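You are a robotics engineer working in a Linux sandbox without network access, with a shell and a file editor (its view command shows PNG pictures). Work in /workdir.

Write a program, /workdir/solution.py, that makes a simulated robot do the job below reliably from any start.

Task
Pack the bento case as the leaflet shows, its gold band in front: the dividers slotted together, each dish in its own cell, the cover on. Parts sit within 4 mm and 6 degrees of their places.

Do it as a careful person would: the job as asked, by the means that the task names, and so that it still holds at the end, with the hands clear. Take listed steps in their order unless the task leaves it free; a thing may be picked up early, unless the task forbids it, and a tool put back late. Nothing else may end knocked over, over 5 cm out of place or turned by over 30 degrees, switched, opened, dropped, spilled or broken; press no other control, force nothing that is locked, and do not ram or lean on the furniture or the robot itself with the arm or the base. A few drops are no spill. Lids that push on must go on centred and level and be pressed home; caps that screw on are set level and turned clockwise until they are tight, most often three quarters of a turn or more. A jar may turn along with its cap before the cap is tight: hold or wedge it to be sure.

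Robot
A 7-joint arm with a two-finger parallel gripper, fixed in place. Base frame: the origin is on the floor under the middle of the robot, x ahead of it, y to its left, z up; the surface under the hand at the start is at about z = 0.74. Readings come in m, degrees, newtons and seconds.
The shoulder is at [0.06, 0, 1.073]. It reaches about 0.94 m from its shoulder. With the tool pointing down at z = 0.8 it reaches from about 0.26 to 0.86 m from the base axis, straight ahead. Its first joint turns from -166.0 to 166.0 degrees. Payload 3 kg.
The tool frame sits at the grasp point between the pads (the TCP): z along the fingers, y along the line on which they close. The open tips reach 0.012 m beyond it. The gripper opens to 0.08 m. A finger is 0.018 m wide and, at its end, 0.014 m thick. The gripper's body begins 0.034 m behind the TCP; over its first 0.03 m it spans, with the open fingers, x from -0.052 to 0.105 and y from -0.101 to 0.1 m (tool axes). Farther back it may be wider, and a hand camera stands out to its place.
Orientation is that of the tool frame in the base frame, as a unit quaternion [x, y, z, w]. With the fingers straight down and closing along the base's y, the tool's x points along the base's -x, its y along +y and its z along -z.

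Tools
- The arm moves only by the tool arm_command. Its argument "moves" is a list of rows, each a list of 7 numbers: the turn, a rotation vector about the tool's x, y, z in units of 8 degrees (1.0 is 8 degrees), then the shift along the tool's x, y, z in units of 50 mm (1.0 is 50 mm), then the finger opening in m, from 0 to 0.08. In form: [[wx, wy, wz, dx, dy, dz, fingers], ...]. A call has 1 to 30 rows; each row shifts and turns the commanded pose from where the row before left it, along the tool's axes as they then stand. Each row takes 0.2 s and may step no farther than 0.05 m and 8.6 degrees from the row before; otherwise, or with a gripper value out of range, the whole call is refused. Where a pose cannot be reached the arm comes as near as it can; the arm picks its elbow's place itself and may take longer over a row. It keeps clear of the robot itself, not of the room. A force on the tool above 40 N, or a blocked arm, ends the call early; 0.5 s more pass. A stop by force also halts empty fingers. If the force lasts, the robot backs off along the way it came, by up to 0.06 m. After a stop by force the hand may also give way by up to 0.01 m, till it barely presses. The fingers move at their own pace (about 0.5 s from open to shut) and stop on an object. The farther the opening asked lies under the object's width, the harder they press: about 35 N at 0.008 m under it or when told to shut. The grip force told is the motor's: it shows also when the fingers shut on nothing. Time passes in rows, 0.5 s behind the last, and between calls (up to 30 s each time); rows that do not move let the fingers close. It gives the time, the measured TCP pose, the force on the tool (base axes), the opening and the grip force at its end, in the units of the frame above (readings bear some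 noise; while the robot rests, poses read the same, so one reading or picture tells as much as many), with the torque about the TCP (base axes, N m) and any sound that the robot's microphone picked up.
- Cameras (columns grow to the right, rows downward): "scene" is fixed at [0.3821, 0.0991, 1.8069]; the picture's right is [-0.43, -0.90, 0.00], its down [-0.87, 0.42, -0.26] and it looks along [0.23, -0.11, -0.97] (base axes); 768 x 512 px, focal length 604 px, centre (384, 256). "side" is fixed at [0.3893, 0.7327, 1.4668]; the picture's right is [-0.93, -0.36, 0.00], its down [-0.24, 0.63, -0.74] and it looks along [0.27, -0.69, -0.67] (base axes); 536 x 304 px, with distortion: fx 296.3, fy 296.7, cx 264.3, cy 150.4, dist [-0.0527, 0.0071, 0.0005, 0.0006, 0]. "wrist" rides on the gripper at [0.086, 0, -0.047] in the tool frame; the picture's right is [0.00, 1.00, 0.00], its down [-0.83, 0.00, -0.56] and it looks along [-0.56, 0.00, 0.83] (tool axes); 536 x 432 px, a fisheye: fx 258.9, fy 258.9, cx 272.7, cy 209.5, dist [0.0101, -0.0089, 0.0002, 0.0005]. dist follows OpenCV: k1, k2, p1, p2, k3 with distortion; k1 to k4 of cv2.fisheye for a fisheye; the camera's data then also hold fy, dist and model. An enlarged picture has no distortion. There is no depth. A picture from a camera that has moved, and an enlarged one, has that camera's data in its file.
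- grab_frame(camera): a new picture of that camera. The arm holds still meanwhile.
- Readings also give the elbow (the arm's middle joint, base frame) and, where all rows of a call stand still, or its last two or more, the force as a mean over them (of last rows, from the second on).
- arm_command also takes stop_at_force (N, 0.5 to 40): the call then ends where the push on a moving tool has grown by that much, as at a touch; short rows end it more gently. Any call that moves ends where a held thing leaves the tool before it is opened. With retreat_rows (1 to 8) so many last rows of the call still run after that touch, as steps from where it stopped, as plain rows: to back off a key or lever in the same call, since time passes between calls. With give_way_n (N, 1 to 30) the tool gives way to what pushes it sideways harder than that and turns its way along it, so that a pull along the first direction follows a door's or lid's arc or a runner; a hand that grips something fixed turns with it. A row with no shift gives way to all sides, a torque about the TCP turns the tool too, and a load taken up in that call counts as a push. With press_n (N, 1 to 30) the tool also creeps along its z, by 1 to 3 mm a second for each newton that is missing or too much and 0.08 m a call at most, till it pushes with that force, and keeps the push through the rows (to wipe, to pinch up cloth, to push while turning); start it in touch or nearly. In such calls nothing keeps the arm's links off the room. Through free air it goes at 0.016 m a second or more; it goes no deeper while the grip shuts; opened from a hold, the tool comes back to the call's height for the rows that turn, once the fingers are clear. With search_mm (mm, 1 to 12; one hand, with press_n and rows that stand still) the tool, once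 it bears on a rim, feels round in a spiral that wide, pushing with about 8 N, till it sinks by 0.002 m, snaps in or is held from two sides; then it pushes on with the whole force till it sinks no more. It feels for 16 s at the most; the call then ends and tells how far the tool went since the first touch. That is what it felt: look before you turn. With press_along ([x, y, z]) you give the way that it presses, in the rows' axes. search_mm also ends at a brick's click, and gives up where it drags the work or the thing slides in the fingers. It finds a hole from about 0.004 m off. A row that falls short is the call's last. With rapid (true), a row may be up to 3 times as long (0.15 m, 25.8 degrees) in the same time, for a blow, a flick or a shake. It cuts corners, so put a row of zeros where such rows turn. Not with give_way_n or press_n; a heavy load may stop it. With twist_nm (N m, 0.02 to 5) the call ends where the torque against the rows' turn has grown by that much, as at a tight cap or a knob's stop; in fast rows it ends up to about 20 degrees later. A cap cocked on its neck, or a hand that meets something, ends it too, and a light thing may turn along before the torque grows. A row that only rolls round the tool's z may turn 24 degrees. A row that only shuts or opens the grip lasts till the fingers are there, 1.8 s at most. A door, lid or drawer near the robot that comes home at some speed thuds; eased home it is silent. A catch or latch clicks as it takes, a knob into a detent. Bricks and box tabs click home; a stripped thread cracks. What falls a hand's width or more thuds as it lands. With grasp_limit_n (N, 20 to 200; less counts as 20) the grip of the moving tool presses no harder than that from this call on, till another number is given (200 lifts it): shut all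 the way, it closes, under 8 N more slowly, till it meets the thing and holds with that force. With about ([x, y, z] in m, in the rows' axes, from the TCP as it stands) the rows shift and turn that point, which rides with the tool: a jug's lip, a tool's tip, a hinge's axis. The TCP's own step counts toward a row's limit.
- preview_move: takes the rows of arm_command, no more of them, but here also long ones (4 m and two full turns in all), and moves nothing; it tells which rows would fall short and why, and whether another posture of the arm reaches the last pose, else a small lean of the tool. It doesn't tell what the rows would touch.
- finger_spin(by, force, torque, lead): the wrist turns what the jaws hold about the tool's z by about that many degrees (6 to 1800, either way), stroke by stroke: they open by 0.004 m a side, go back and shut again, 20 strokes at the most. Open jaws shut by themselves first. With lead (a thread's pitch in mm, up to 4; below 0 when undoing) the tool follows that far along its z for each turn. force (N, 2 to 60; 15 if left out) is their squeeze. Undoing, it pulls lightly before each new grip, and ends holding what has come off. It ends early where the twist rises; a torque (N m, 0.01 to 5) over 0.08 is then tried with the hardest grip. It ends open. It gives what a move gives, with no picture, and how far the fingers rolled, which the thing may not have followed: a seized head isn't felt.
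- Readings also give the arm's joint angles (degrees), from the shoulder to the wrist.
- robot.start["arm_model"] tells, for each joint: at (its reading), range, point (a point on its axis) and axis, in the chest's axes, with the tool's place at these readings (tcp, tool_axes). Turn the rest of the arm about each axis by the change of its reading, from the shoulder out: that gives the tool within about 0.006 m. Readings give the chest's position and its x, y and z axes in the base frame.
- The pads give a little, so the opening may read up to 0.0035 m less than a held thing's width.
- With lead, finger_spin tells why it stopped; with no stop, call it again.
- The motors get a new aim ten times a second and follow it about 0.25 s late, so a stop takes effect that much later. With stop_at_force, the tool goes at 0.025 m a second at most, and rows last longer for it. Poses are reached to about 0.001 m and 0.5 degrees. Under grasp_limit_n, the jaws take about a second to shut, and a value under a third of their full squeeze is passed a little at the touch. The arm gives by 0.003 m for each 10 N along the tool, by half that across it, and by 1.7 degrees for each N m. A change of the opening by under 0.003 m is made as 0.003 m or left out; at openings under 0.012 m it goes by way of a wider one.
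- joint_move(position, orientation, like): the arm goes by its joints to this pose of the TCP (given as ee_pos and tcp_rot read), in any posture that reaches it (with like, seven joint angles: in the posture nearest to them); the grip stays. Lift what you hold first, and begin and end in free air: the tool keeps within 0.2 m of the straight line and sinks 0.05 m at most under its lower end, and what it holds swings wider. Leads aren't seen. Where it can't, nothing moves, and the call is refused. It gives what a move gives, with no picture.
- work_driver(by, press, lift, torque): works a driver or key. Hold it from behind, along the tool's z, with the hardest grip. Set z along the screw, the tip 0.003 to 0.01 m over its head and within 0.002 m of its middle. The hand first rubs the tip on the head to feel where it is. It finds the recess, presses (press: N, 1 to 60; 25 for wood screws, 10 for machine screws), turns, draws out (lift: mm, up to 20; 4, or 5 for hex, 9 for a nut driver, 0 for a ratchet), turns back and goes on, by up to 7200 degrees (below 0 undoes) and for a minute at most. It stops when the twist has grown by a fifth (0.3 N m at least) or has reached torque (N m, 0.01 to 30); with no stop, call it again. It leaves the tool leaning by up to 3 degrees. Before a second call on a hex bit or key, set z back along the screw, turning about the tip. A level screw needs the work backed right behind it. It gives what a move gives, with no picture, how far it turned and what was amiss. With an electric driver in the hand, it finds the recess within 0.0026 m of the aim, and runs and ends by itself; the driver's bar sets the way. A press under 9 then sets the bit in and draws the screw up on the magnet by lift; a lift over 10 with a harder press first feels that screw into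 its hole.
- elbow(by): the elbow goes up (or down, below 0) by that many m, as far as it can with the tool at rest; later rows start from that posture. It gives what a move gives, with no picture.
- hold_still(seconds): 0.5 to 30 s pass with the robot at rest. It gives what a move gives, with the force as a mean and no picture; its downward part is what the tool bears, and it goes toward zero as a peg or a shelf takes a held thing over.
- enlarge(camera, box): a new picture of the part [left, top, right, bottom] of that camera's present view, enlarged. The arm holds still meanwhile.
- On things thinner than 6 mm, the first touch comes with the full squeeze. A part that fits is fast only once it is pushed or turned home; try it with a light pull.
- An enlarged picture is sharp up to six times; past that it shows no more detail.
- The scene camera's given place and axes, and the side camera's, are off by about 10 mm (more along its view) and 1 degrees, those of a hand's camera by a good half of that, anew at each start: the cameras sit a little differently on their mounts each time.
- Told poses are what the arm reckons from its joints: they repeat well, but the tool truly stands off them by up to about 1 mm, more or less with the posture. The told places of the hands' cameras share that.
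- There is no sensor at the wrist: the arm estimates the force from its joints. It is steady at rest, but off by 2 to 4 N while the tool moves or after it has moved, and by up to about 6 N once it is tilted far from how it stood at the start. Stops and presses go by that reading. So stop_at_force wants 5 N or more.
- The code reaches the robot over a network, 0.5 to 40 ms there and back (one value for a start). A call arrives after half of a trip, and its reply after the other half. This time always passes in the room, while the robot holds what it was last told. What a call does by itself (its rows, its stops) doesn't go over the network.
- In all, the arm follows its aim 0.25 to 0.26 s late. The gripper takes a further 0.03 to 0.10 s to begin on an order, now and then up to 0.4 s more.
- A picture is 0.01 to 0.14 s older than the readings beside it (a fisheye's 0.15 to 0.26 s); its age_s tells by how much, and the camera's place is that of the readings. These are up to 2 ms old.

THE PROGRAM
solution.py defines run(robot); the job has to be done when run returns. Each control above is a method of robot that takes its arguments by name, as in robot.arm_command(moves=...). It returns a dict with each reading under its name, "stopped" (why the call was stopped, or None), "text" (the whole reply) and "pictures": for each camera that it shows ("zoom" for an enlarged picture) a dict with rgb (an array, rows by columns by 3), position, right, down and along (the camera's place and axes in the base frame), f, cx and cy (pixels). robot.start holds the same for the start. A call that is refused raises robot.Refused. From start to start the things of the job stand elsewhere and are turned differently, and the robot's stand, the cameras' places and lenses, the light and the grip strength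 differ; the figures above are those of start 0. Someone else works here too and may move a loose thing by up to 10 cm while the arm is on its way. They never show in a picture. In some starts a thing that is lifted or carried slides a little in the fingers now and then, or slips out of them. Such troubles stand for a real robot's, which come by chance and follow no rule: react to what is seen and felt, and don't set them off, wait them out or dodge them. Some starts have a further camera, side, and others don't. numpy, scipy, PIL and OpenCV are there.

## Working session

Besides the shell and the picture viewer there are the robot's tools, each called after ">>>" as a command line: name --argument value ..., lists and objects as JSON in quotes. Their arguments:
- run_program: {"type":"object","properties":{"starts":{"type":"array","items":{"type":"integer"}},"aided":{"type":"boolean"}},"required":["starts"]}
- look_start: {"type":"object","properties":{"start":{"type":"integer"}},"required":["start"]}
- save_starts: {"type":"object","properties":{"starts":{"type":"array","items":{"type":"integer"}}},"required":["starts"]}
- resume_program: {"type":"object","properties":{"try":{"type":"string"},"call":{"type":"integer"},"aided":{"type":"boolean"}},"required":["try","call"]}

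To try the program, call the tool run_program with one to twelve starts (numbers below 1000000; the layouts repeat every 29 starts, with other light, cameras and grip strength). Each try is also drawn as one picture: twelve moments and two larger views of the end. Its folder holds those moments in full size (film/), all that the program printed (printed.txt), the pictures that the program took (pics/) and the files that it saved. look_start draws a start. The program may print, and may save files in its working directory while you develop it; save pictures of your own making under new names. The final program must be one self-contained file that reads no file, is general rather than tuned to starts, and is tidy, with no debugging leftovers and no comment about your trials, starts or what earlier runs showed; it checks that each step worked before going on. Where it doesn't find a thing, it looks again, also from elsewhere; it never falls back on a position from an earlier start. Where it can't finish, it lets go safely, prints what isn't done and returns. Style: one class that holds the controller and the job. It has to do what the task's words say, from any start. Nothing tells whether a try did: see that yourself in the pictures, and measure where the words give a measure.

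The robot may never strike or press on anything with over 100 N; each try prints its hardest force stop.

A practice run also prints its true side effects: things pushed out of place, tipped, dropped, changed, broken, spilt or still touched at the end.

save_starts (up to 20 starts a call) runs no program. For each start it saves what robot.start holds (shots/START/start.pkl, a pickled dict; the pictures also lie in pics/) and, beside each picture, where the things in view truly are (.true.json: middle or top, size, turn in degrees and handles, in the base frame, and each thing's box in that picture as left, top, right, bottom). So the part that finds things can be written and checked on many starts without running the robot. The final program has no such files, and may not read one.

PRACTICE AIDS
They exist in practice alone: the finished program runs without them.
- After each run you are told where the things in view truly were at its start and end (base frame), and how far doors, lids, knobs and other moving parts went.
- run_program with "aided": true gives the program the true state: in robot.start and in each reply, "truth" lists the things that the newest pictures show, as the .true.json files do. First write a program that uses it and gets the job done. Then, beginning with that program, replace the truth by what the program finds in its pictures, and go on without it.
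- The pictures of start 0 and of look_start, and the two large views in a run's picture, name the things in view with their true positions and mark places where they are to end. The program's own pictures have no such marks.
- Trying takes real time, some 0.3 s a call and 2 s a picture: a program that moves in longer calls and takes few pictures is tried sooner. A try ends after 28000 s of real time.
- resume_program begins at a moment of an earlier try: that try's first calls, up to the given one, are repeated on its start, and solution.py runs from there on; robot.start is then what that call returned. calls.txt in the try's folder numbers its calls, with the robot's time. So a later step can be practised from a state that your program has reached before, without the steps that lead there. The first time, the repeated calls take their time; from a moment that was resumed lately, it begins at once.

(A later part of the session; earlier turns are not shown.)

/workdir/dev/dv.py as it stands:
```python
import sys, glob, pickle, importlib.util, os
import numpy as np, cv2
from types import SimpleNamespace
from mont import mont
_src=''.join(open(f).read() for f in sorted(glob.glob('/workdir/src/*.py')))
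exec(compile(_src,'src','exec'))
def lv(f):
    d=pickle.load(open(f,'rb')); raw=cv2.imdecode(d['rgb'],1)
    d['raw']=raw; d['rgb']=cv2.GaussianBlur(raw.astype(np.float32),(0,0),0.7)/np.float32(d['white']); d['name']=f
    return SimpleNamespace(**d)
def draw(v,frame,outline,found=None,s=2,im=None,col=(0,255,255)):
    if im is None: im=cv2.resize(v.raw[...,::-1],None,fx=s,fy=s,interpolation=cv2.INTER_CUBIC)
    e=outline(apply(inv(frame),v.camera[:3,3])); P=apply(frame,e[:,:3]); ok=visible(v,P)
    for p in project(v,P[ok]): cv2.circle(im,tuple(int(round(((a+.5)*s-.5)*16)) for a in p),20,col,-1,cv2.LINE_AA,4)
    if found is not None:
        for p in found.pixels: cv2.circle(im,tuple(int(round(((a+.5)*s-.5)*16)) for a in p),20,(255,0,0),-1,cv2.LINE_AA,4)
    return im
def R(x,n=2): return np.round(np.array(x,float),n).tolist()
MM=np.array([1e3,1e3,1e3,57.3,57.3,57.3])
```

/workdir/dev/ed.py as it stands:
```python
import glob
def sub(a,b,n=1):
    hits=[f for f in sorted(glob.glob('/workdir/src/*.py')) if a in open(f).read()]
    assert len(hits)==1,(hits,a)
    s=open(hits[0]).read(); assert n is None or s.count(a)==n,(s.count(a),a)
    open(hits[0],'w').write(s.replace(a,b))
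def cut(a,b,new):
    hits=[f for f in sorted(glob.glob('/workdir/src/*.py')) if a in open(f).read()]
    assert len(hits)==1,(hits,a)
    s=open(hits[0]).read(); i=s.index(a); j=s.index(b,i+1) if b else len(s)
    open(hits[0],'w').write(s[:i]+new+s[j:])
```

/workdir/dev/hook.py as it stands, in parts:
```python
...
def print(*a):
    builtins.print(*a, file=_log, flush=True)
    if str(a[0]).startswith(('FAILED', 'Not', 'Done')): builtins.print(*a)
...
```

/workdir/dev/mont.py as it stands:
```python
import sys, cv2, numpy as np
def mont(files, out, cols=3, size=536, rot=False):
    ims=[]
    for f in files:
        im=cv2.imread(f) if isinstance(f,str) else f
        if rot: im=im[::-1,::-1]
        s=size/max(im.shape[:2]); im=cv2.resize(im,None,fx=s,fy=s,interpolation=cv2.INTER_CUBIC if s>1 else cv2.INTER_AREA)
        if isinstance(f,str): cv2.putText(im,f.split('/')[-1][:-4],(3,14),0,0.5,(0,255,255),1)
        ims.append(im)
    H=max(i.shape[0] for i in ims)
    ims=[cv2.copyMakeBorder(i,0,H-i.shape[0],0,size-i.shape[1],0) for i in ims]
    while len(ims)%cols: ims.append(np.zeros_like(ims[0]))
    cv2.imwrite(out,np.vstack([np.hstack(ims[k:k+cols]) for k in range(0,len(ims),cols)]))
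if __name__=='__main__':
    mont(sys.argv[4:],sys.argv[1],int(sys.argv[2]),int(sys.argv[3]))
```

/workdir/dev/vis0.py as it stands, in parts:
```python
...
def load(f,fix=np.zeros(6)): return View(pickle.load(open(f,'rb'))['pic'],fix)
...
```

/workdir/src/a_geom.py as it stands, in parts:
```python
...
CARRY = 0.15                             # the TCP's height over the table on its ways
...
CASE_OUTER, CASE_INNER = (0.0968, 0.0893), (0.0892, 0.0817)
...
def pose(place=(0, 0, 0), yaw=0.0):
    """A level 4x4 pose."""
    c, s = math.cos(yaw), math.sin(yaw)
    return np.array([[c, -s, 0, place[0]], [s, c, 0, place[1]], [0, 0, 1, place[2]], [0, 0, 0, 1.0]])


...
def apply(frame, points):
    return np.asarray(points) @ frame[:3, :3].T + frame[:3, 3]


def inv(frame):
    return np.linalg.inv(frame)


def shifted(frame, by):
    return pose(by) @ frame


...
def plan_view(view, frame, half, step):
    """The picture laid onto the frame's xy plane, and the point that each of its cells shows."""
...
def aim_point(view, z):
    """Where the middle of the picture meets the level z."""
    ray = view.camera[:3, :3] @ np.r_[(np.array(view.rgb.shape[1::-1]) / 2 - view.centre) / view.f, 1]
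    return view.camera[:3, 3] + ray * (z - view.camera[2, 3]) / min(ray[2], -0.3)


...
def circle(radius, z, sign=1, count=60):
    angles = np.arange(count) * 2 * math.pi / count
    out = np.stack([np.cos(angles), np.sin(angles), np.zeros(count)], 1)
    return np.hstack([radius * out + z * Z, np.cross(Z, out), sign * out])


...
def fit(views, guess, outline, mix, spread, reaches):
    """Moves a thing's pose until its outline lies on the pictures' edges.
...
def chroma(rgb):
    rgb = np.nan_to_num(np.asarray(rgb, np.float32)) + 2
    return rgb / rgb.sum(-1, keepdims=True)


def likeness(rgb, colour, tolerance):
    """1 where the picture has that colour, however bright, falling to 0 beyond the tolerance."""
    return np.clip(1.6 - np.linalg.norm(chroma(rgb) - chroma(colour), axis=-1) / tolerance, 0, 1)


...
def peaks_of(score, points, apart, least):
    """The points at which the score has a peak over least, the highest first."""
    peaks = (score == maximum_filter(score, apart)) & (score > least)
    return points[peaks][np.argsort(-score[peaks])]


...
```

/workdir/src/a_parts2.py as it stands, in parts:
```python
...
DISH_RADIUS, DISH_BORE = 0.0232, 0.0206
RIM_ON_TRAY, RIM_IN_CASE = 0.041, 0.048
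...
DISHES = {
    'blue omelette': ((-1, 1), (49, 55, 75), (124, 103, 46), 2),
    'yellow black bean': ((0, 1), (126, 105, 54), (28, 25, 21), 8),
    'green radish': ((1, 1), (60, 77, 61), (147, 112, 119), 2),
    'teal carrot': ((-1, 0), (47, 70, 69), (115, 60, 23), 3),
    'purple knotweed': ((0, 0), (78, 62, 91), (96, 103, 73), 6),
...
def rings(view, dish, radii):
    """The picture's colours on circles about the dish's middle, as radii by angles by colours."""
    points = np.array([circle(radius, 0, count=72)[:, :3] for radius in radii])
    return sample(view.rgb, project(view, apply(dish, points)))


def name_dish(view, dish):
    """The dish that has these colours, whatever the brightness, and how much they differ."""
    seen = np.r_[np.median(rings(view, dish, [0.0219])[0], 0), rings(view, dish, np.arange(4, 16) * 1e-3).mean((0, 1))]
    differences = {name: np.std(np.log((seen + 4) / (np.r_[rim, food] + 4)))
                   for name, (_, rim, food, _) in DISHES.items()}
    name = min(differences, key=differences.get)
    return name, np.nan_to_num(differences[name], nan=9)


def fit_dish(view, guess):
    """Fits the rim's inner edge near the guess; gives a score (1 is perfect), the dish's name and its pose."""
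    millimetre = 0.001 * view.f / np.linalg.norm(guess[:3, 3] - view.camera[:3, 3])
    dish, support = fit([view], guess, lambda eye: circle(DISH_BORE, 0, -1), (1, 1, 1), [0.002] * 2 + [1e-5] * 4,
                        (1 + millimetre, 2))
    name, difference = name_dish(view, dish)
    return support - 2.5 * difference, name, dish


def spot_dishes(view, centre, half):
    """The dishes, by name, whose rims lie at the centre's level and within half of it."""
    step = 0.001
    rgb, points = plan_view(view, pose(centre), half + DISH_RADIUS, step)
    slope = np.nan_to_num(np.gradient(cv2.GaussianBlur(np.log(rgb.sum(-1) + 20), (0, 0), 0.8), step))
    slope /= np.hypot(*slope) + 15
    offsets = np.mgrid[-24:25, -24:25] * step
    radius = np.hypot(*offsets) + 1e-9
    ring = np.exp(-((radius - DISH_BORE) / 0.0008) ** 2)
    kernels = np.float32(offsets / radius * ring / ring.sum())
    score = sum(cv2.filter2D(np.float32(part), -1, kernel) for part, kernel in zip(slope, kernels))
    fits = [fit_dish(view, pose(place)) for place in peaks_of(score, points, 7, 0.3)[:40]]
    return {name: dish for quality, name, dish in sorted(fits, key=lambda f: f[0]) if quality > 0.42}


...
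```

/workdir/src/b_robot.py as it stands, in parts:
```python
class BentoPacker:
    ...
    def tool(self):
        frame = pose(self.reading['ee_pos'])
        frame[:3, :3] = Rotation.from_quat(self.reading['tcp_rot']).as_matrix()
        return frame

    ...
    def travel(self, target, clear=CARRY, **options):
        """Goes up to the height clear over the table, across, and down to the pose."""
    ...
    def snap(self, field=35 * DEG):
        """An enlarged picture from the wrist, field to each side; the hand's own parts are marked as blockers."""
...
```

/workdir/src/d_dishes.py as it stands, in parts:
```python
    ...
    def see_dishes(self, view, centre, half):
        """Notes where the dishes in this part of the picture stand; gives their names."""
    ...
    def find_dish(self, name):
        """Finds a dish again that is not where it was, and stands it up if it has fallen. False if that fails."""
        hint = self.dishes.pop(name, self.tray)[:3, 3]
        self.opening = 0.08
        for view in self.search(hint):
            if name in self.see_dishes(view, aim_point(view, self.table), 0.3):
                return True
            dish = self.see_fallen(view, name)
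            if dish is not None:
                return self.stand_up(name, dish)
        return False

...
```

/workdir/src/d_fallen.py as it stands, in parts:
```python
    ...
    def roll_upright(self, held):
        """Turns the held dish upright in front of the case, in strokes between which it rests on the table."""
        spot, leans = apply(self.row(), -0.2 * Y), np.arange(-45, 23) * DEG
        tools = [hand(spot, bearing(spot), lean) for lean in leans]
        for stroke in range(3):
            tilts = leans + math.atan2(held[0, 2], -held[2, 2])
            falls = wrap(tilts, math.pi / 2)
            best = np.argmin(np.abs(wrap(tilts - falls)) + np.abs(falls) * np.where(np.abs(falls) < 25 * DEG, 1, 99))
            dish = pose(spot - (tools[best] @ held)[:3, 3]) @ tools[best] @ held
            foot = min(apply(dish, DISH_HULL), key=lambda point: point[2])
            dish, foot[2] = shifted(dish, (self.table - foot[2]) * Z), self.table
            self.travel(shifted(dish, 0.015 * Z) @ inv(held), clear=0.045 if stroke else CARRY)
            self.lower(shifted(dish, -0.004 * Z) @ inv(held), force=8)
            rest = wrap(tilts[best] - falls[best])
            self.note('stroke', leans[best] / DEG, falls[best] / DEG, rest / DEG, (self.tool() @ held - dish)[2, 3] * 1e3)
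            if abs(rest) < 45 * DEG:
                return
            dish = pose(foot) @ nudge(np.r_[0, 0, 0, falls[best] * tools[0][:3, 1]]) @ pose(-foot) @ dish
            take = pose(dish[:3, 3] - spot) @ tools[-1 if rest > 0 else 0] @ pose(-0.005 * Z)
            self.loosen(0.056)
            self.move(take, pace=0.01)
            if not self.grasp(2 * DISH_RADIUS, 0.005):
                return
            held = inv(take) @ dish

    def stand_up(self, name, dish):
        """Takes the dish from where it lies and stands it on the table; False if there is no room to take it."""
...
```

View /workdir/tmp/a.png

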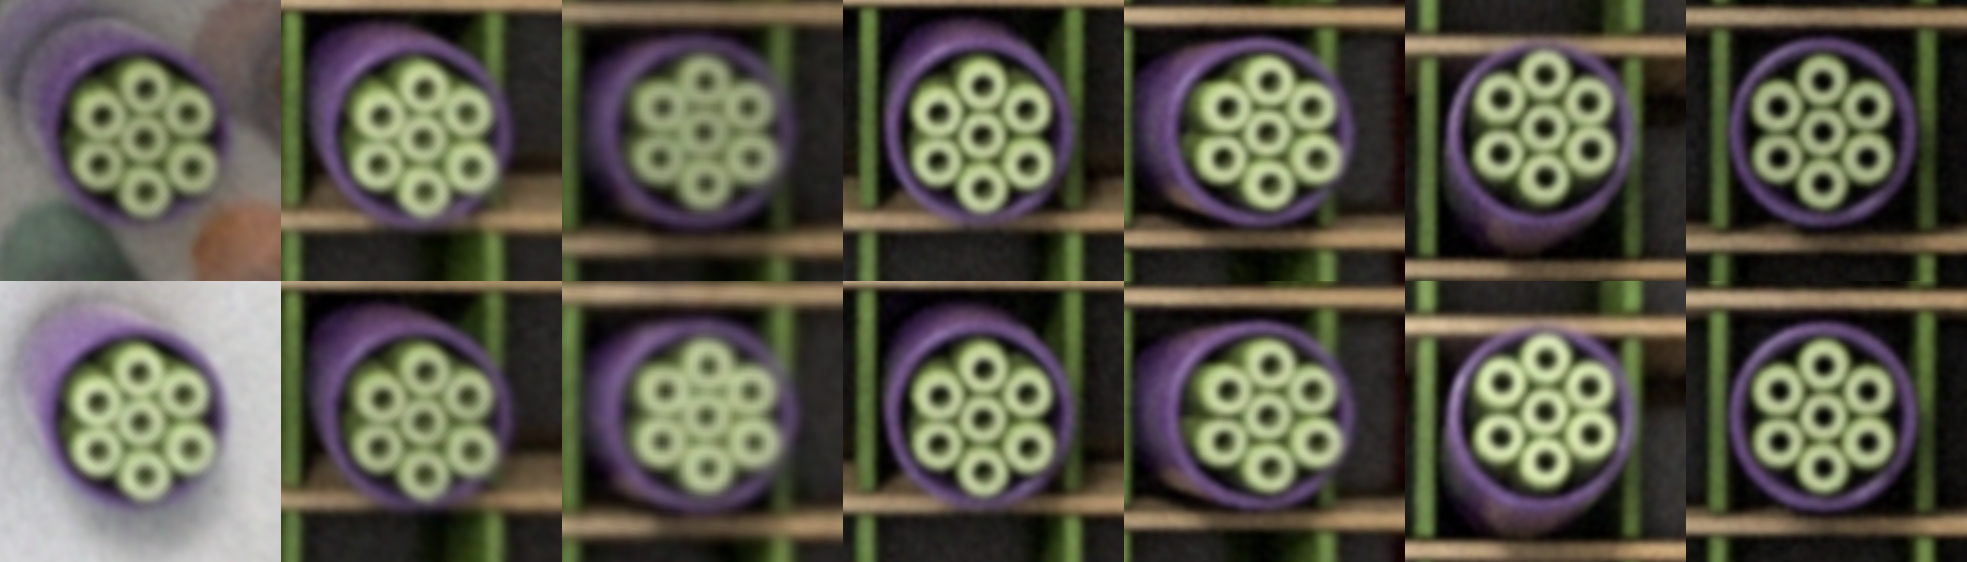

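```bash
cd /workdir/dev && nproc && cat > t24.py <<'EOF'
from dv import *
from multiprocessing import Pool
cv2.setNumThreads(1)
def cands(view, centre, half):
    step = 0.001
    rgb, points = plan_view(view, pose(centre), half + DISH_RADIUS, step)
    slope = np.nan_to_num(np.gradient(cv2.GaussianBlur(np.log(rgb.sum(-1) + 20), (0, 0), 0.8), step))
    slope /= np.hypot(*slope) + 15
    offsets = np.mgrid[-24:25, -24:25] * step
    radius = np.hypot(*offsets) + 1e-9
    ring = np.exp(-((radius - DISH_BORE) / 0.0008) ** 2)
    kernels = np.float32(offsets / radius * ring / ring.sum())
    score = sum(cv2.filter2D(np.float32(part), -1, kernel) for part, kernel in zip(slope, kernels))
    peaks = (score == maximum_filter(score, 7)) & (score > 0.2)
    o=np.argsort(-score[peaks])[:40]
    return points[peaks][o], score[peaks][o]
def work(f):
    v=lv(f); out=[]
    if v.width<0.05 or not v.truth: return out
    T={t['name'][:-5]:t for t in v.truth if 'dish' in t['name']}
    near=v.f<700 and v.tool[2,3]<v.table+0.16
    centre=v.tool[:3,3] if near else aim_point(v,v.table)
    for level in (RIM_ON_TRAY,RIM_IN_CASE):
        P,S=cands(v,np.r_[centre[:2],v.table+level],0.09 if near else 0.3)
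        for p,s in zip(P,S):
            if (np.abs(apply(inv(v.case),p)[:2])<CASE_INNER).all()!=(level==RIM_IN_CASE): continue
            q,n,d=fit_dish(v,pose(p)); diff=name_dish(v,d)[1]
            ring=rings(v,d,[0.0219])[0]; ch=chroma(ring); uni=np.mean(np.linalg.norm(ch-np.median(ch,0),axis=1)<0.03)
            like=likeness(ring,DISHES[n][1],0.05).mean()
            err=np.linalg.norm(np.array(T[n]['centre'][:2])-d[:2,3]) if n in T and T[n]['tilt']<3 else 9
            out.append((f,near,level,n,s,q,diff,uni,like,err,np.linalg.norm(centre[:2]-d[:2,3])))
    return out
if __name__=='__main__':
    tags={n.split()[0] for n in DISHES}|{'tray','all'}
    F=[f for d in sorted(glob.glob('/workdir/runs/03[37]_start*')+glob.glob('/workdir/runs/043_start*')) for f in sorted(glob.glob(d+'/v*.pkl')) if f.split('_')[-1][:-4] in tags]
    with Pool(os.cpu_count()) as p: O=sum(p.map(work,F,8),[])
    pickle.dump(O,open('/workdir/tmp/O.pkl','wb')); print(len(F),len(O))
EOF
time OMP_NUM_THREADS=1 python t24.py
```

```text
2
1541 32340
real	3m4.261s
user	5m58.431s
sys	0m2.161s
```

```bash
cd /workdir/dev && cat > t25.py <<'EOF'
import pickle,numpy as np,collections
O=pickle.load(open('/workdir/tmp/O.pkl','rb'))
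best={}
for o in O:
    k=(o[0],o[3])
    if o[9]<0.004 and (k not in best or o[5]>best[k][5]): best[k]=o
tr=list(best.values())
fa=[o for o in O if o[9]>0.006]
def P(x,ps=(0,1,5,50)): return np.round(np.percentile(x,ps),2).tolist()
for sel,name in ((lambda o:o[1] and o[10]<0.02,'target'),(lambda o:o[1] and o[10]>=0.02,'near others'),(lambda o:not o[1],'wide')):
    print(name)
    for n in sorted({o[3] for o in O}):
        a=np.array([o[4:9] for o in tr if o[3]==n and sel(o)])
        if len(a): print('  %-18s'%n,len(a),'peak',P(a[:,0]),'q',P(a[:,1]),'diff',P(a[:,2],(50,95,100)),'uni',P(a[:,3],(0,5,50)),'like',P(a[:,4],(0,5,50)))
print('false',len(fa))
for o in sorted(fa,key=lambda o:-o[5])[:25]: print(o[0][-32:],o[1],o[2],o[3],np.round(o[4:10],3))
EOF
python t25.py
```

```text
target
  blue omelette      71 peak [0.82, 0.83, 0.85, 0.91] q [0.77, 0.78, 0.82, 0.9] diff [0.03, 0.05, 0.07] uni [0.4, 0.49, 0.69] like [0.59, 0.84, 0.92]
  brown rice         71 peak [0.82, 0.83, 0.85, 0.9] q [0.81, 0.83, 0.86, 0.95] diff [0.02, 0.05, 0.06] uni [0.56, 0.61, 0.81] like [0.85, 0.89, 0.94]
  green radish       76 peak [0.58, 0.59, 0.61, 0.72] q [0.69, 0.72, 0.76, 0.84] diff [0.03, 0.07, 0.09] uni [0.57, 0.61, 0.82] like [0.76, 0.82, 0.95]
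  orange plum        73 peak [0.86, 0.87, 0.88, 0.92] q [0.81, 0.82, 0.84, 0.93] diff [0.03, 0.06, 0.07] uni [0.57, 0.65, 0.76] like [0.67, 0.84, 0.95]
  pink soy bean      71 peak [0.86, 0.86, 0.88, 0.91] q [0.8, 0.8, 0.86, 0.93] diff [0.03, 0.05, 0.08] uni [0.93, 1.0, 1.0] like [0.96, 0.98, 1.0]
  purple knotweed    76 peak [0.44, 0.44, 0.46, 0.53] q [0.5, 0.51, 0.6, 0.74] diff [0.03, 0.06, 0.08] uni [0.62, 0.69, 0.85] like [0.78, 0.81, 0.87]
  teal carrot        78 peak [0.54, 0.57, 0.62, 0.77] q [0.65, 0.7, 0.72, 0.84] diff [0.04, 0.08, 0.09] uni [0.46, 0.69, 0.85] like [0.78, 0.83, 0.93]
  white pork         72 peak [0.85, 0.85, 0.86, 0.91] q [0.87, 0.87, 0.88, 0.94] diff [0.02, 0.05, 0.05] uni [0.97, 0.99, 1.0] like [0.99, 1.0, 1.0]
  yellow black bean  74 peak [0.88, 0.88, 0.89, 0.93] q [0.7, 0.72, 0.79, 0.92] diff [0.03, 0.08, 0.12] uni [0.62, 0.74, 0.91] like [0.59, 0.94, 0.99]
near others
  blue omelette      176 peak [0.32, 0.37, 0.45, 0.8] q [0.53, 0.59, 0.63, 0.81] diff [0.04, 0.07, 0.09] uni [0.31, 0.47, 0.74] like [0.3, 0.58, 0.86]
  brown rice         230 peak [0.36, 0.43, 0.48, 0.78] q [0.15, 0.37, 0.46, 0.8] diff [0.03, 0.13, 0.2] uni [0.49, 0.63, 0.85] like [0.41, 0.63, 0.96]
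  green radish       122 peak [0.32, 0.32, 0.34, 0.49] q [0.4, 0.45, 0.5, 0.65] diff [0.04, 0.08, 0.13] uni [0.5, 0.6, 0.79] like [0.69, 0.76, 0.84]
  orange plum        195 peak [0.37, 0.44, 0.57, 0.89] q [0.25, 0.3, 0.57, 0.86] diff [0.05, 0.17, 0.28] uni [0.35, 0.49, 0.71] like [0.0, 0.19, 0.84]
  pink soy bean      146 peak [0.4, 0.43, 0.51, 0.89] q [0.68, 0.74, 0.76, 0.86] diff [0.06, 0.09, 0.13] uni [0.76, 0.92, 1.0] like [0.67, 0.79, 1.0]
  purple knotweed    277 peak [0.32, 0.35, 0.38, 0.51] q [0.41, 0.45, 0.49, 0.68] diff [0.04, 0.09, 0.11] uni [0.57, 0.71, 0.83] like [0.63, 0.72, 0.83]
  teal carrot        125 peak [0.32, 0.33, 0.4, 0.69] q [0.54, 0.55, 0.59, 0.72] diff [0.04, 0.07, 0.09] uni [0.24, 0.32, 0.64] like [0.4, 0.5, 0.73]
  white pork         165 peak [0.3, 0.35, 0.43, 0.88] q [0.51, 0.59, 0.7, 0.9] diff [0.04, 0.09, 0.2] uni [0.83, 0.92, 0.97] like [0.92, 0.95, 0.99]
  yellow black bean  167 peak [0.39, 0.42, 0.55, 0.91] q [0.41, 0.46, 0.65, 0.87] diff [0.05, 0.13, 0.17] uni [0.4, 0.67, 0.81] like [0.59, 0.76, 0.94]
wide
  blue omelette      78 peak [0.42, 0.7, 0.82, 0.9] q [0.56, 0.65, 0.78, 0.89] diff [0.03, 0.06, 0.09] uni [0.54, 0.66, 0.88] like [0.47, 0.79, 0.94]
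  brown rice         78 peak [0.49, 0.56, 0.76, 0.88] q [0.48, 0.53, 0.6, 0.9] diff [0.03, 0.08, 0.09] uni [0.69, 0.72, 0.9] like [0.8, 0.84, 0.96]
  green radish       78 peak [0.61, 0.62, 0.74, 0.85] q [0.61, 0.71, 0.79, 0.91] diff [0.03, 0.08, 0.1] uni [0.76, 0.9, 1.0] like [0.71, 0.96, 1.0]
  orange plum        83 peak [0.82, 0.82, 0.87, 0.92] q [0.62, 0.63, 0.7, 0.88] diff [0.05, 0.12, 0.15] uni [0.36, 0.49, 0.79] like [0.33, 0.52, 0.85]
  pink soy bean      78 peak [0.87, 0.87, 0.88, 0.91] q [0.7, 0.74, 0.79, 0.89] diff [0.04, 0.08, 0.12] uni [1.0, 1.0, 1.0] like [0.83, 0.99, 1.0]
  purple knotweed    79 peak [0.43, 0.44, 0.46, 0.63] q [0.47, 0.52, 0.59, 0.86] diff [0.04, 0.08, 0.09] uni [0.78, 0.9, 1.0] like [0.78, 0.92, 1.0]
  teal carrot        76 peak [0.52, 0.53, 0.56, 0.77] q [0.49, 0.52, 0.58, 0.81] diff [0.05, 0.08, 0.09] uni [0.4, 0.51, 0.8] like [0.54, 0.65, 0.85]
  white pork         81 peak [0.6, 0.78, 0.86, 0.9] q [0.72, 0.72, 0.75, 0.89] diff [0.04, 0.09, 0.11] uni [0.94, 0.97, 1.0] like [0.95, 0.99, 1.0]
  yellow black bean  81 peak [0.87, 0.88, 0.89, 0.92] q [0.49, 0.62, 0.7, 0.89] diff [0.04, 0.12, 0.18] uni [0.53, 0.68, 0.94] like [0.66, 0.91, 0.99]
false 29336
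/runs/043_start176/v061_blue.pkl True 0.048 purple knotweed [0.557 0.636 0.139 0.917 0.023 0.054]
/runs/033_start140/v058_blue.pkl True 0.048 purple knotweed [0.626 0.634 0.14  1.    0.017 0.054]
/runs/043_start169/v054_blue.pkl True 0.048 purple knotweed [0.69  0.63  0.148 0.972 0.003 0.056]
/runs/037_start155/v051_blue.pkl True 0.048 purple knotweed [0.723 0.629 0.148 0.958 0.009 0.053]
/runs/033_start142/v061_blue.pkl True 0.048 purple knotweed [0.668 0.625 0.15  1.    0.008 0.053]
uns/033_start141/v052_orange.pkl True 0.048 purple knotweed [0.865 0.621 0.152 0.958 0.    0.058]
/runs/037_start157/v054_blue.pkl True 0.048 purple knotweed [0.405 0.617 0.14  1.    0.015 0.056]
/runs/033_start135/v051_blue.pkl True 0.048 purple knotweed [0.482 0.614 0.155 1.    0.    0.054]
/runs/037_start163/v051_blue.pkl True 0.048 purple knotweed [0.465 0.601 0.16  1.    0.    0.055]
/runs/037_start160/v053_blue.pkl True 0.048 purple knotweed [0.643 0.596 0.148 1.    0.    0.055]
/runs/037_start164/v053_blue.pkl True 0.048 purple knotweed [0.725 0.594 0.149 1.    0.    0.054]
/runs/043_start173/v052_blue.pkl True 0.048 purple knotweed [0.722 0.592 0.163 1.    0.    0.054]
/runs/033_start144/v053_blue.pkl True 0.048 purple knotweed [0.732 0.581 0.161 1.    0.    0.057]
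/runs/033_start138/v051_blue.pkl True 0.048 purple knotweed [0.558 0.578 0.162 0.792 0.024 0.056]
uns/043_start176/v058_yellow.pkl True 0.048 purple knotweed [0.65  0.577 0.169 0.736 0.    0.054]
uns/043_start165/v051_yellow.pkl True 0.048 purple knotweed [0.65  0.571 0.172 0.806 0.    0.055]
uns/043_start166/v051_yellow.pkl True 0.048 purple knotweed [0.619 0.57  0.159 0.75  0.    0.054]
uns/043_start176/v050_yellow.pkl True 0.048 purple knotweed [0.667 0.561 0.176 0.764 0.001 0.054]
uns/033_start140/v055_yellow.pkl True 0.048 purple knotweed [0.638 0.558 0.157 0.833 0.001 0.055]
/runs/037_start159/v054_blue.pkl True 0.048 purple knotweed [0.718 0.558 0.164 1.    0.    0.055]
/runs/043_start166/v060_teal.pkl True 0.048 purple knotweed [0.893 0.554 0.179 0.861 0.    0.055]
/runs/037_start154/v054_blue.pkl True 0.048 purple knotweed [0.556 0.546 0.181 0.639 0.    0.054]
uns/037_start145/v054_yellow.pkl True 0.048 purple knotweed [0.673 0.529 0.169 0.847 0.    0.051]
runs/037_start158/v039_green.pkl True 0.041 white pork [0.673 0.497 0.061 0.833 0.824 0.14 ]
uns/033_start138/v054_yellow.pkl True 0.048 purple knotweed [0.702 0.469 0.152 0.875 0.014 0.056]
```

```bash
cd /workdir/dev && cat > t26.py <<'EOF'
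import pickle,numpy as np
O=pickle.load(open('/workdir/tmp/O.pkl','rb'))
for o in O:
    if '043_start171' in o[0] and ('v036' in o[0] or 'v044' in o[0] or 'v052' in o[0]) and o[10]<0.012: print(o[0][-16:],o[2],o[3],np.round(o[4:],3))
best={}
for o in O:
    k=(o[0],o[3])
    if o[9]<0.004 and (k not in best or o[5]>best[k][5]): best[k]=o
tr=np.array([o[4:9] for o in best.values() if not o[1] or o[10]<0.02]); fa=[o for o in O if o[9]>0.006]; F=np.array([o[4:9] for o in fa])
for name,fn in (('q',lambda a:a[:,1]),('q+.5like',lambda a:a[:,1]+.5*a[:,4]),('q+like',lambda a:a[:,1]+a[:,4]),('q*like',lambda a:a[:,1]*a[:,4]),('q*sqrt',lambda a:a[:,1]*a[:,4]**.5)):
    t=np.sort(fn(tr)); f=np.sort(fn(F))[::-1]
    print(name,'true low',np.round(t[:8],2),'false high',np.round(f[:12],2))
s=F[:,1]+.5*F[:,4]
for i in np.argsort(-s)[:14]: o=fa[i]; print(o[0][-32:],o[1],o[2],o[3],np.round(o[4:11],3))
EOF
python t26.py
```

```text
q true low [0.47 0.48 0.49 0.49 0.5  0.52 0.52 0.52] false high [0.64 0.63 0.63 0.63 0.63 0.62 0.62 0.61 0.6  0.6  0.59 0.59]
q+.5like true low [0.76 0.79 0.83 0.85 0.85 0.85 0.89 0.9 ] false high [0.91 0.81 0.8  0.79 0.79 0.78 0.75 0.75 0.74 0.73 0.73 0.72]
q+like true low [0.96 1.03 1.05 1.1  1.13 1.18 1.2  1.22] false high [1.32 1.23 1.23 1.21 1.21 1.2  1.17 1.16 1.16 1.16 1.15 1.15]
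q*like true low [0.21 0.26 0.27 0.28 0.32 0.35 0.35 0.35] false high [0.41 0.33 0.32 0.31 0.31 0.3  0.28 0.28 0.27 0.27 0.26 0.25]
q*sqrt true low [0.36 0.36 0.41 0.41 0.42 0.43 0.44 0.45] false high [0.45 0.38 0.36 0.34 0.33 0.33 0.32 0.32 0.3  0.29 0.29 0.28]
runs/037_start158/v039_green.pkl True 0.041 white pork [0.673 0.497 0.061 0.833 0.824 0.14  0.089]
runs/037_start162/v040_green.pkl True 0.041 white pork [0.645 0.389 0.104 0.861 0.838 0.14  0.107]
runs/033_start139/v042_green.pkl True 0.041 white pork [0.6   0.451 0.073 0.833 0.707 0.138 0.112]
runs/033_start137/v041_green.pkl True 0.041 white pork [0.642 0.358 0.103 0.847 0.868 0.138 0.095]
runs/043_start171/v055_green.pkl True 0.041 white pork [0.64  0.369 0.072 0.819 0.84  0.142 0.112]
runs/043_start174/v039_green.pkl True 0.041 white pork [0.645 0.338 0.085 0.861 0.875 0.139 0.089]
runs/037_start145/v039_green.pkl True 0.041 white pork [0.667 0.352 0.099 0.806 0.805 0.138 0.086]
uns/037_start159/v051_yellow.pkl True 0.048 white pork [0.571 0.383 0.233 1.    0.735 0.252 0.126]
runs/033_start136/v039_green.pkl True 0.041 white pork [0.635 0.315 0.06  0.847 0.856 0.138 0.093]
runs/033_start133/v040_green.pkl True 0.041 white pork [0.615 0.344 0.096 0.819 0.781 0.14  0.104]
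runs/043_start172/v039_green.pkl True 0.041 white pork [0.62  0.31  0.083 0.833 0.848 0.136 0.106]
runs/037_start161/v045_green.pkl True 0.041 white pork [0.503 0.293 0.096 0.847 0.861 0.13  0.105]
runs/037_start156/v044_green.pkl True 0.041 white pork [0.629 0.307 0.09  0.833 0.823 0.14  0.1  ]
runs/037_start163/v039_green.pkl True 0.041 white pork [0.606 0.309 0.09  0.778 0.817 0.144 0.1  ]
```

```bash
cd /workdir/dev && cat > t27.py <<'EOF'
from t24 import *
import time
for k in ('v036','v044','v052'):
    v=lv(f'/workdir/runs/043_start171/{k}_purple.pkl')
    c=np.r_[v.tool[:2,3],v.table+RIM_IN_CASE]
    P,S=cands(v,c,0.09); d=np.linalg.norm(P[:,:2]-c[:2],axis=1)
    print(k,len(P),R(S[[0,10,20,-1]]),R(d.min()*1e3),R(S[d.argmin()]))
    P,S=cands(v,c,0.005); d=np.linalg.norm(P[:,:2]-c[:2],axis=1); print('   ',R(d*1e3,0)[:4],R(S)[:4])
    t=time.time(); fit_dish(v,pose(P[0])); print(time.time()-t)
O=pickle.load(open('/workdir/tmp/O.pkl','rb'))
import collections
rank=collections.defaultdict(list); cur=None
for o in O:
    if (o[0],o[2])!=cur: cur=(o[0],o[2]); i=0; seen=set()
    i+=1
    if o[9]<0.004 and o[3] not in seen and (not o[1] or o[10]<0.02): seen.add(o[3]); rank[o[3]].append(i)
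for n,r in rank.items(): print(n,np.percentile(r,(50,90,99,100)))
EOF
python t27.py
```

```text
v036 40 [0.72, 0.55, 0.49, 0.41] 34.48 0.42
    [1.0] [0.38]
0.007370471954345703
v044 40 [0.73, 0.54, 0.48, 0.42] 33.53 0.42
    [1.0, 31.0] [0.39, 0.21]
0.006780385971069336
v052 40 [0.72, 0.55, 0.47, 0.39] 39.01 0.45
    [1.0, 32.0] [0.39, 0.2]
0.0068247318267822266
pink soy bean [2. 4. 5. 5.]
yellow black bean [1.   2.   5.46 6.  ]
orange plum [2. 3. 6. 6.]
white pork [3. 5. 7. 7.]
green radish [4. 7. 8. 8.]
blue omelette [ 2.  6.  7. 36.]
brown rice [ 3.    7.    7.52 11.  ]
teal carrot [ 6.  8.  9. 11.]
purple knotweed [ 9. 16. 24. 24.]
```

```bash
cd /workdir/dev && cat > /tmp/e3.py <<'EOF'
from ed import *
cut("def name_dish(view, dish):", "def spot_dishes", '''def name_dish(view, dish):
    """The dish that has these colours, whatever the brightness; how much they differ; how much of its rim shows."""
    rim = rings(view, dish, [0.0219])[0]
    seen = np.r_[np.median(rim, 0), rings(view, dish, np.arange(4, 16) * 1e-3).mean((0, 1))]
    differences = {name: np.std(np.log((seen + 4) / (np.r_[own_rim, food] + 4)))
                   for name, (_, own_rim, food, _) in DISHES.items()}
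    name = min(differences, key=differences.get)
    return name, np.nan_to_num(differences[name], nan=9), likeness(rim, DISHES[name][1], 0.05).mean()


def fit_dish(view, guess):
    """Fits the rim's inner edge near the guess; gives a score (1 is perfect), the dish's name and its pose."""
    millimetre = 0.001 * view.f / np.linalg.norm(guess[:3, 3] - view.camera[:3, 3])
    dish, support = fit([view], guess, lambda eye: circle(DISH_BORE, 0, -1), (1, 1, 1), [0.002] * 2 + [1e-5] * 4,
                        (1 + millimetre, 2))
    name, difference, rim = name_dish(view, dish)
    return (support - 2.5 * difference) * math.sqrt(rim), name, dish


''')
sub("""    fits = [fit_dish(view, pose(place)) for place in peaks_of(score, points, 7, 0.3)[:40]]
""", """    guesses = [pose(place) for place in peaks_of(score, points, 7, 0.25)[:400]]
    fits = [fit_dish(view, guess) for guess in guesses if name_dish(view, guess)[2] > 0.25]
""")
sub("if quality > 0.42}", "if quality > 0.35}")
EOF
PYTHONPATH=. python /tmp/e3.py; cat > t28.py <<'EOF'
from dv import *
from multiprocessing import Pool
import time
cv2.setNumThreads(1)
def work(f):
    v=lv(f); out=[]
    if v.width<0.05 or not v.truth: return out
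    T={t['name'][:-5]:t for t in v.truth if 'dish' in t['name']}
    near=v.f<700 and v.tool[2,3]<v.table+0.16
    centre=v.tool[:3,3] if near else aim_point(v,v.table)
    t0=time.time(); seen={}
    for level in (RIM_ON_TRAY,RIM_IN_CASE):
        for n,d in spot_dishes(v,np.r_[centre[:2],v.table+level],0.09 if near or 'all' in f else 0.3).items():
            if (np.abs(apply(inv(v.case),d[:3,3])[:2])<CASE_INNER).all()==(level==RIM_IN_CASE): seen[n]=d
    out.append(('time',time.time()-t0))
    for n,d in seen.items():
        e=np.linalg.norm(np.array(T[n]['centre'][:2])-d[:2,3]) if n in T else 9
        if e>0.005: out.append(('FALSE',f,n,R(e*1e3),R(fit_dish(v,d)[0]),R(d[:3,3],4),near))
    for n,t in T.items():
        r=np.linalg.norm(np.array(t['centre'][:2])-centre[:2])
        if n not in seen and t['tilt']<3 and r<(0.02 if near else 0.09): out.append(('MISS',f,n,near,R(r*1e3)))
    return out
if __name__=='__main__':
    tags={n.split()[0] for n in DISHES}|{'tray','all'}
    F=[f for d in sorted(glob.glob('/workdir/runs/03[37]_start*')+glob.glob('/workdir/runs/043_start*')) for f in sorted(glob.glob(d+'/v*.pkl')) if f.split('_')[-1][:-4] in tags]
    with Pool(2) as p: O=sum(p.map(work,F,8),[])
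    print(np.percentile([o[1] for o in O if o[0]=='time'],(50,90,100)))
    pickle.dump(O,open('/workdir/tmp/O2.pkl','wb'))
    for o in [o for o in O if o[0]!='time'][:40]: print(o[0],o[1][-32:],*o[2:])
EOF
time OMP_NUM_THREADS=1 python t28.py
```

```text
[0.60473943 1.34201152 2.42184448]
FALSE runs/033_start139/v042_green.pkl white pork 138.36 0.42 [0.6185, 0.3635, 0.7815] True
MISS /runs/033_start139/v067_teal.pkl purple knotweed False 84.48
FALSE runs/037_start158/v039_green.pkl white pork 139.91 0.45 [0.6886, 0.3057, 0.7811] True
FALSE runs/037_start162/v040_green.pkl white pork 140.19 0.28 [0.6628, 0.3414, 0.7809] True
MISS uns/043_start171/v037_purple.pkl purple knotweed False 18.21
MISS uns/043_start171/v045_purple.pkl purple knotweed False 17.98
real	5m3.069s
user	9m54.678s
sys	0m1.694s
```

```bash
cd /workdir/dev && cat > /tmp/e4.py <<'EOF'
from ed import *
sub("""                return self.stand_up(name, dish)
""", """                return name in self.see_dishes(self.snap(), dish[:3, 3], 0.02) or self.stand_up(name, dish)
""")
sub("self.travel(shifted(dish, 0.015 * Z) @ inv(held), clear=0.045 if stroke else CARRY)", "self.travel(shifted(dish, 0.03 * Z) @ inv(held), clear=0.045 if stroke else CARRY)")
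EOF
PYTHONPATH=. python /tmp/e4.py; cd ..; grep -H "LIES" runs/036_*/log.txt | cut -c1-230; ls runs/036_start*/ | grep -c near
```

```text
runs/036_start146/log.txt:LIES green [([0.251, 0.744, 0.761], 51.0, 0), ([0.273, 0.728, 0.761], 51.0, 0)]
runs/036_start146/log.txt:LIES green [([0.263, 0.733, 0.758], 51.0, 130), ([0.274, 0.728, 0.761], 51.0, 11)]
runs/036_start147/log.txt:LIES green [([0.708, 0.344, 0.761], -1.0, 8), ([0.692, 0.297, 0.751], -1.0, 90)]
runs/036_start148/log.txt:LIES green [([0.615, 0.397, 0.761], -2.0, 11), ([0.61, 0.386, 0.758], -2.0, 130)]
runs/036_start149/log.txt:LIES green [([0.241, 0.735, 0.761], 44.0, 0), ([0.26, 0.716, 0.761], 44.0, 0)]
runs/036_start149/log.txt:LIES green [([0.241, 0.735, 0.761], 44.0, 0), ([0.259, 0.715, 0.761], 44.0, 5)]
runs/036_start150/log.txt:LIES green [([0.609, 0.298, 0.761], -5.0, 0), ([0.608, 0.281, 0.76], -8.0, 90)]
runs/036_start151/log.txt:LIES green [([0.646, 0.248, 0.761], 0.0, 0), ([0.63, 0.201, 0.751], 0.0, 90)]
runs/036_start152/log.txt:LIES green [([0.615, 0.301, 0.761], 0.0, 0), ([0.615, 0.274, 0.761], 0.0, 0)]
runs/036_start152/log.txt:LIES green [([0.615, 0.311, 0.76], 0.0, 91), ([0.615, 0.274, 0.761], 0.0, 0)]
runs/036_start153/log.txt:LIES green [([0.647, 0.404, 0.761], 2.0, 0), ([0.647, 0.376, 0.761], 2.0, 8)]
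32
```

```bash
cd /workdir/dev && cat > t29.py <<'EOF'
from dv import *
rows=[]
for s in (146,147,150,152):
    F=sorted(glob.glob(f'/workdir/runs/036_start{s}/v*near*.pkl'))
    rows.append(np.hstack([cv2.resize(lv(f).raw[...,::-1],(480,480),interpolation=cv2.INTER_AREA) for f in F[:4]]))
cv2.imwrite('/workdir/tmp/a.png',np.vstack(rows))
EOF
python t29.py
```

```text
(no output)
```

View /workdir/tmp/a.png

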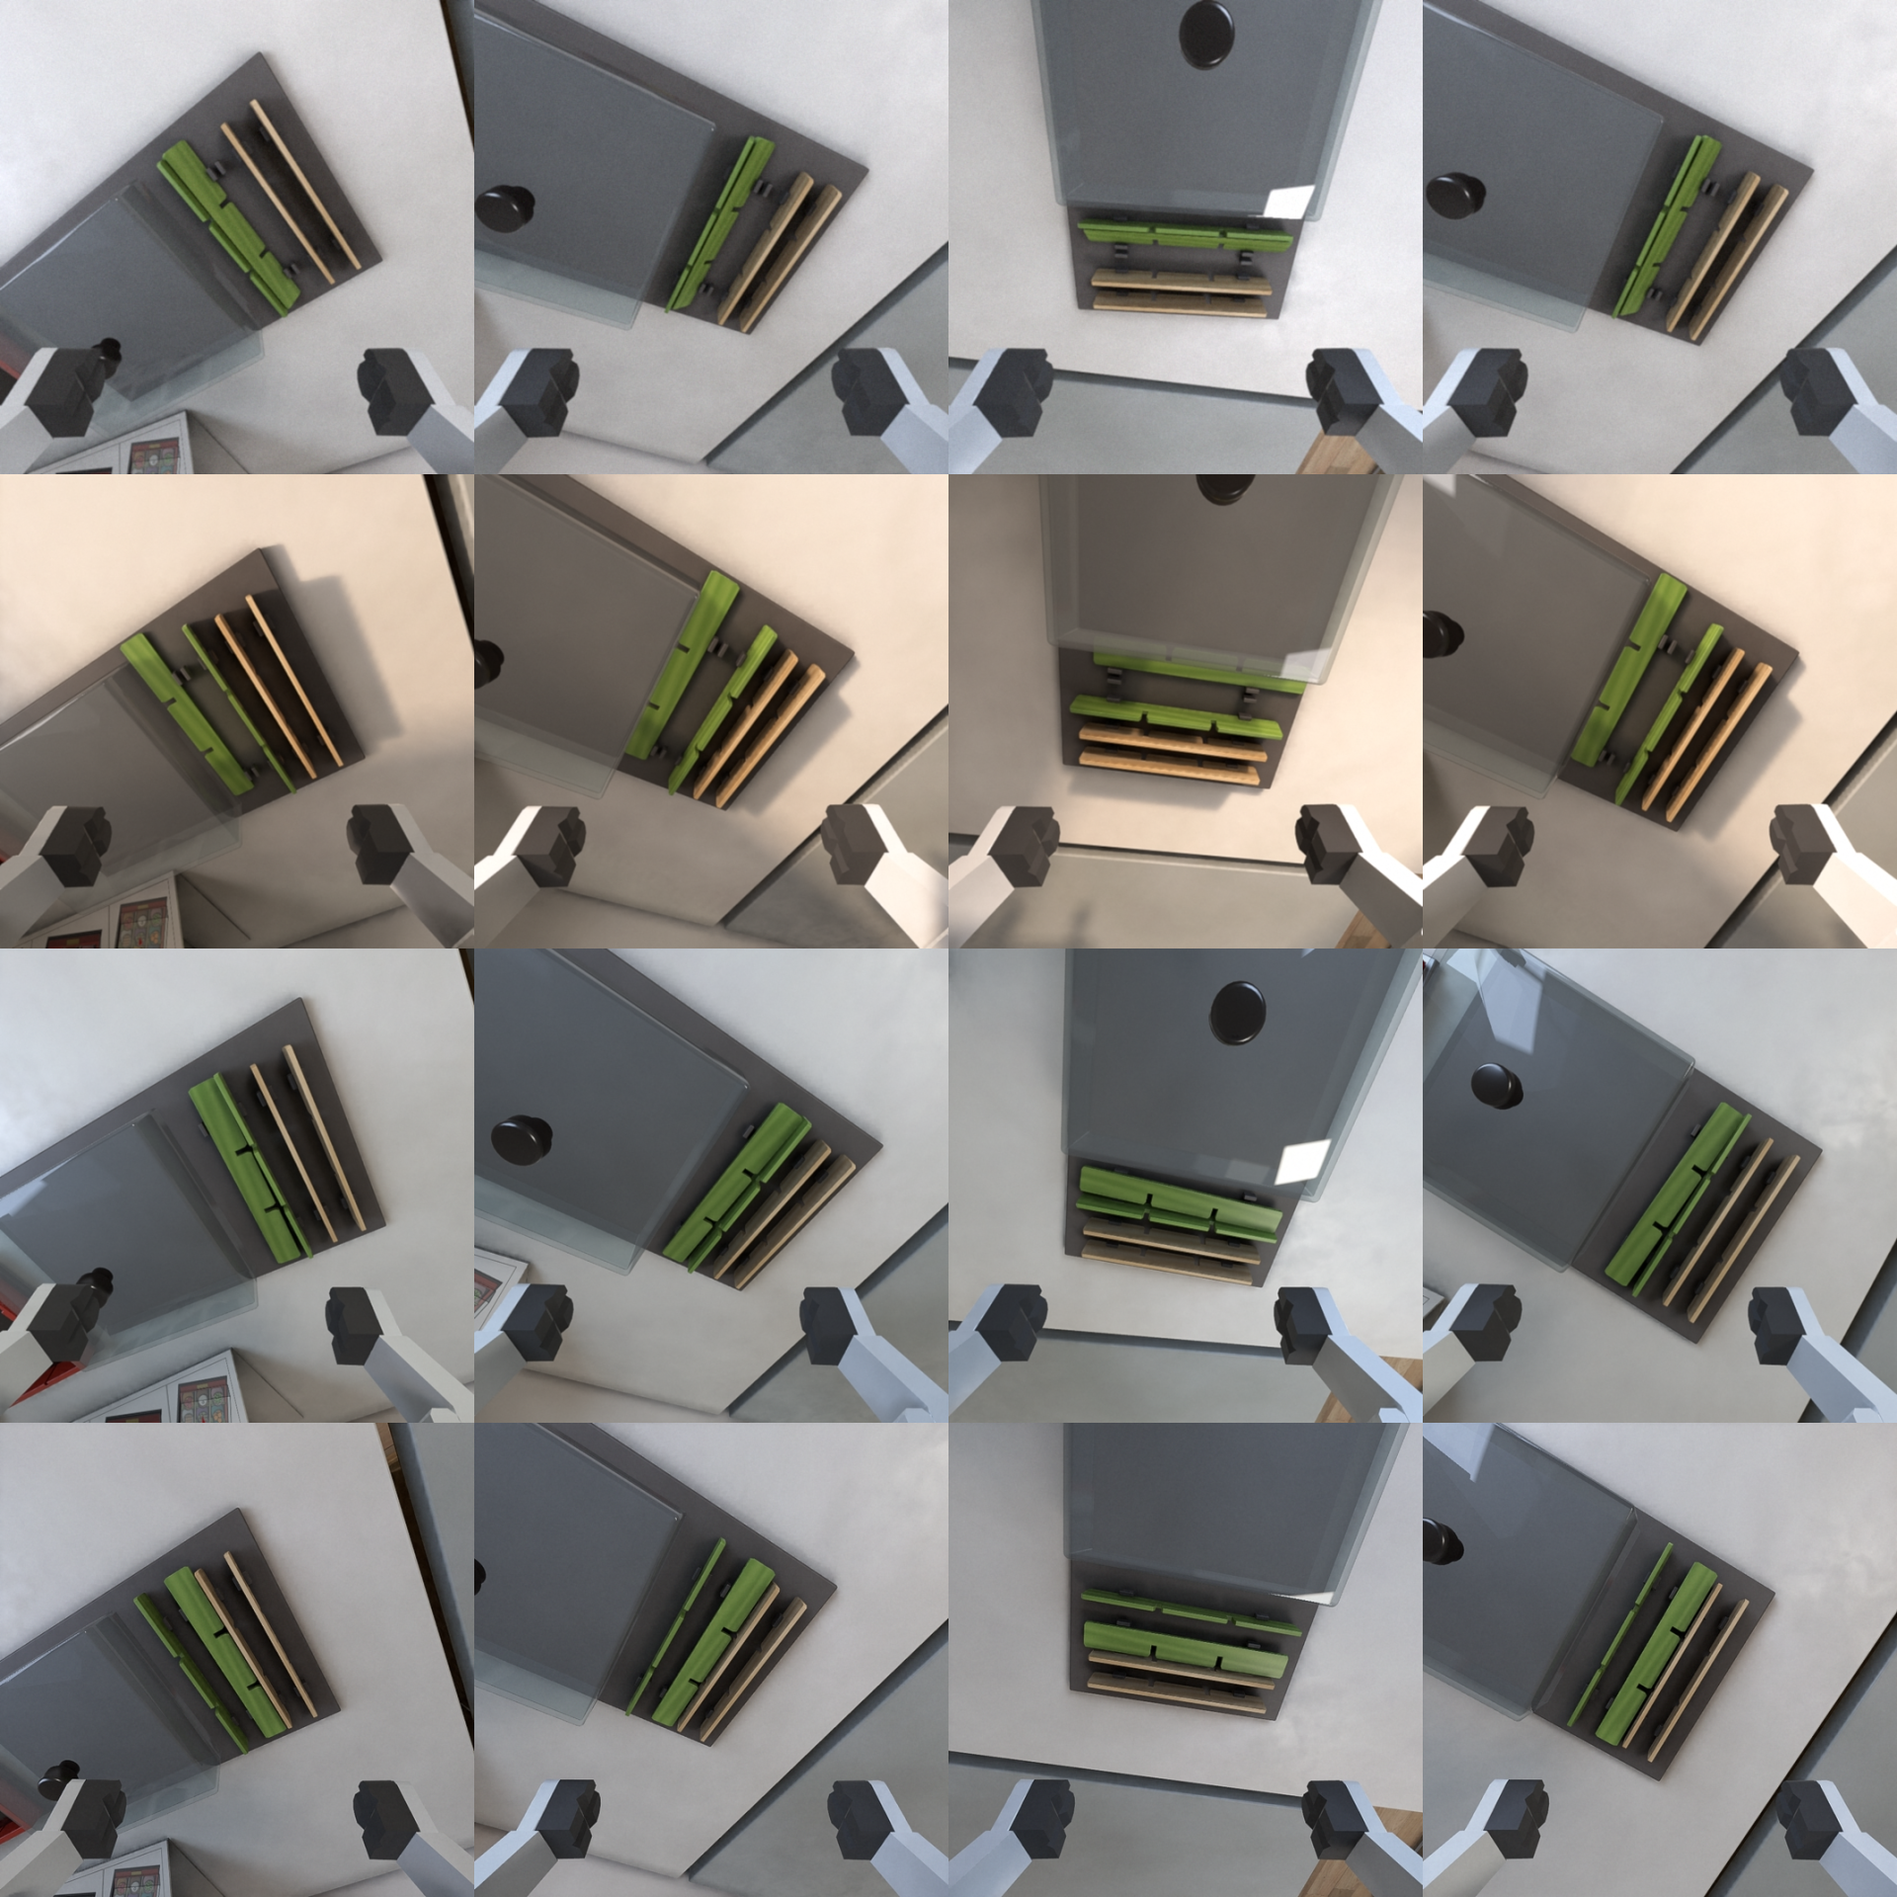

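```bash
cd /workdir && python - <<'EOF'
import glob,re,os
seen={}
for d in sorted(glob.glob('runs/0[0-9][0-9]_start*')):
    if not os.path.exists(d+'/log.txt') or 'Dropper' in open(d+'/solution.py').read(): continue
    L=open(d+'/log.txt').read().split('\n')
    if not any('SEATED' in l or 'PROUD' in l for l in L): continue
    s=int(d.split('start')[1]); ev=[]
    for i,l in enumerate(L):
        if 'SLIPPED' in l:
            g=[x for x in L[:i] if ' grasp ' in x]
            if g:
                w=float(g[-1].split()[2]); dt=float(l.split(']')[0][1:])-float(g[-1].split(']')[0][1:])
                ev.append(('div' if w<8 else 'cover' if w<35 else 'dish',dt,l.split('SLIPPED')[1]))
    seen.setdefault(s,[]).append((d[5:8],ev,[l[:40] for l in L if l.startswith(('Not','FAIL'))]))
print(len(seen),'starts',sum(len(v) for v in seen.values()),'runs')
for s,v in seen.items():
    for r,ev,bad in v:
        if ev: print(s,r,ev,bad)
EOF
```

```text
82 starts 105 runs
23 026 [('dish', 1.0, ' [0.7597, 0.2345, 0.8095]')] []
20 026 [('dish', 1.0, ' [0.6606, -0.4662, 0.8219]')] []
108 029 [('dish', 2.0, ' [0.5397, -0.3053, 0.8889]')] []
114 030 [('dish', 1.0, ' [0.7959, 0.2195, 0.8109]')] []
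116 030 [('dish', 2.0, ' [0.5842, -0.3603, 0.8218]')] []
131 031 [('div', 2.0, ' [0.6453, 0.4235, 0.8892]'), ('dish', 2.0, ' [0.7328, -0.268, 0.89]')] []
136 033 [('dish', 2.0, ' [0.5805, -0.1762, 0.8901]')] []
138 033 [('dish', 3.0, ' [0.7031, -0.2883, 0.8902]')] []
139 033 [('dish', 2.0, ' [0.7626, 0.2347, 0.8116]'), ('dish', 3.0, ' [0.7699, 0.3147, 0.8902]')] ['Not done: the dishes, the cover (the tea']
140 033 [('div', 1.0, ' [0.679, 0.3765, 0.7953]')] []
141 033 [('dish', 2.0, ' [0.7805, 0.2165, 0.8897]'), ('dish', 15.0, ' [0.8282, 0.288, 0.8129]')] []
150 034 [('dish', 1.0, ' [0.6152, -0.3119, 0.8778]')] []
159 037 [('cover', 1.0, ' [0.6007, 0.1399, 0.8442]')] []
206 039 [('dish', 3.0, ' [0.6683, -0.1957, 0.8903]')] []
206 041 [('dish', 1.0, ' [0.6052, -0.0079, 0.819]'), ('dish', 3.0, ' [0.606, -0.0094, 0.8901]')] []
165 043 [('cover', 2.0, ' [0.6495, 0.1469, 0.8896]')] []
176 043 [('dish', 3.0, ' [0.7093, -0.0971, 0.8894]')] []
```

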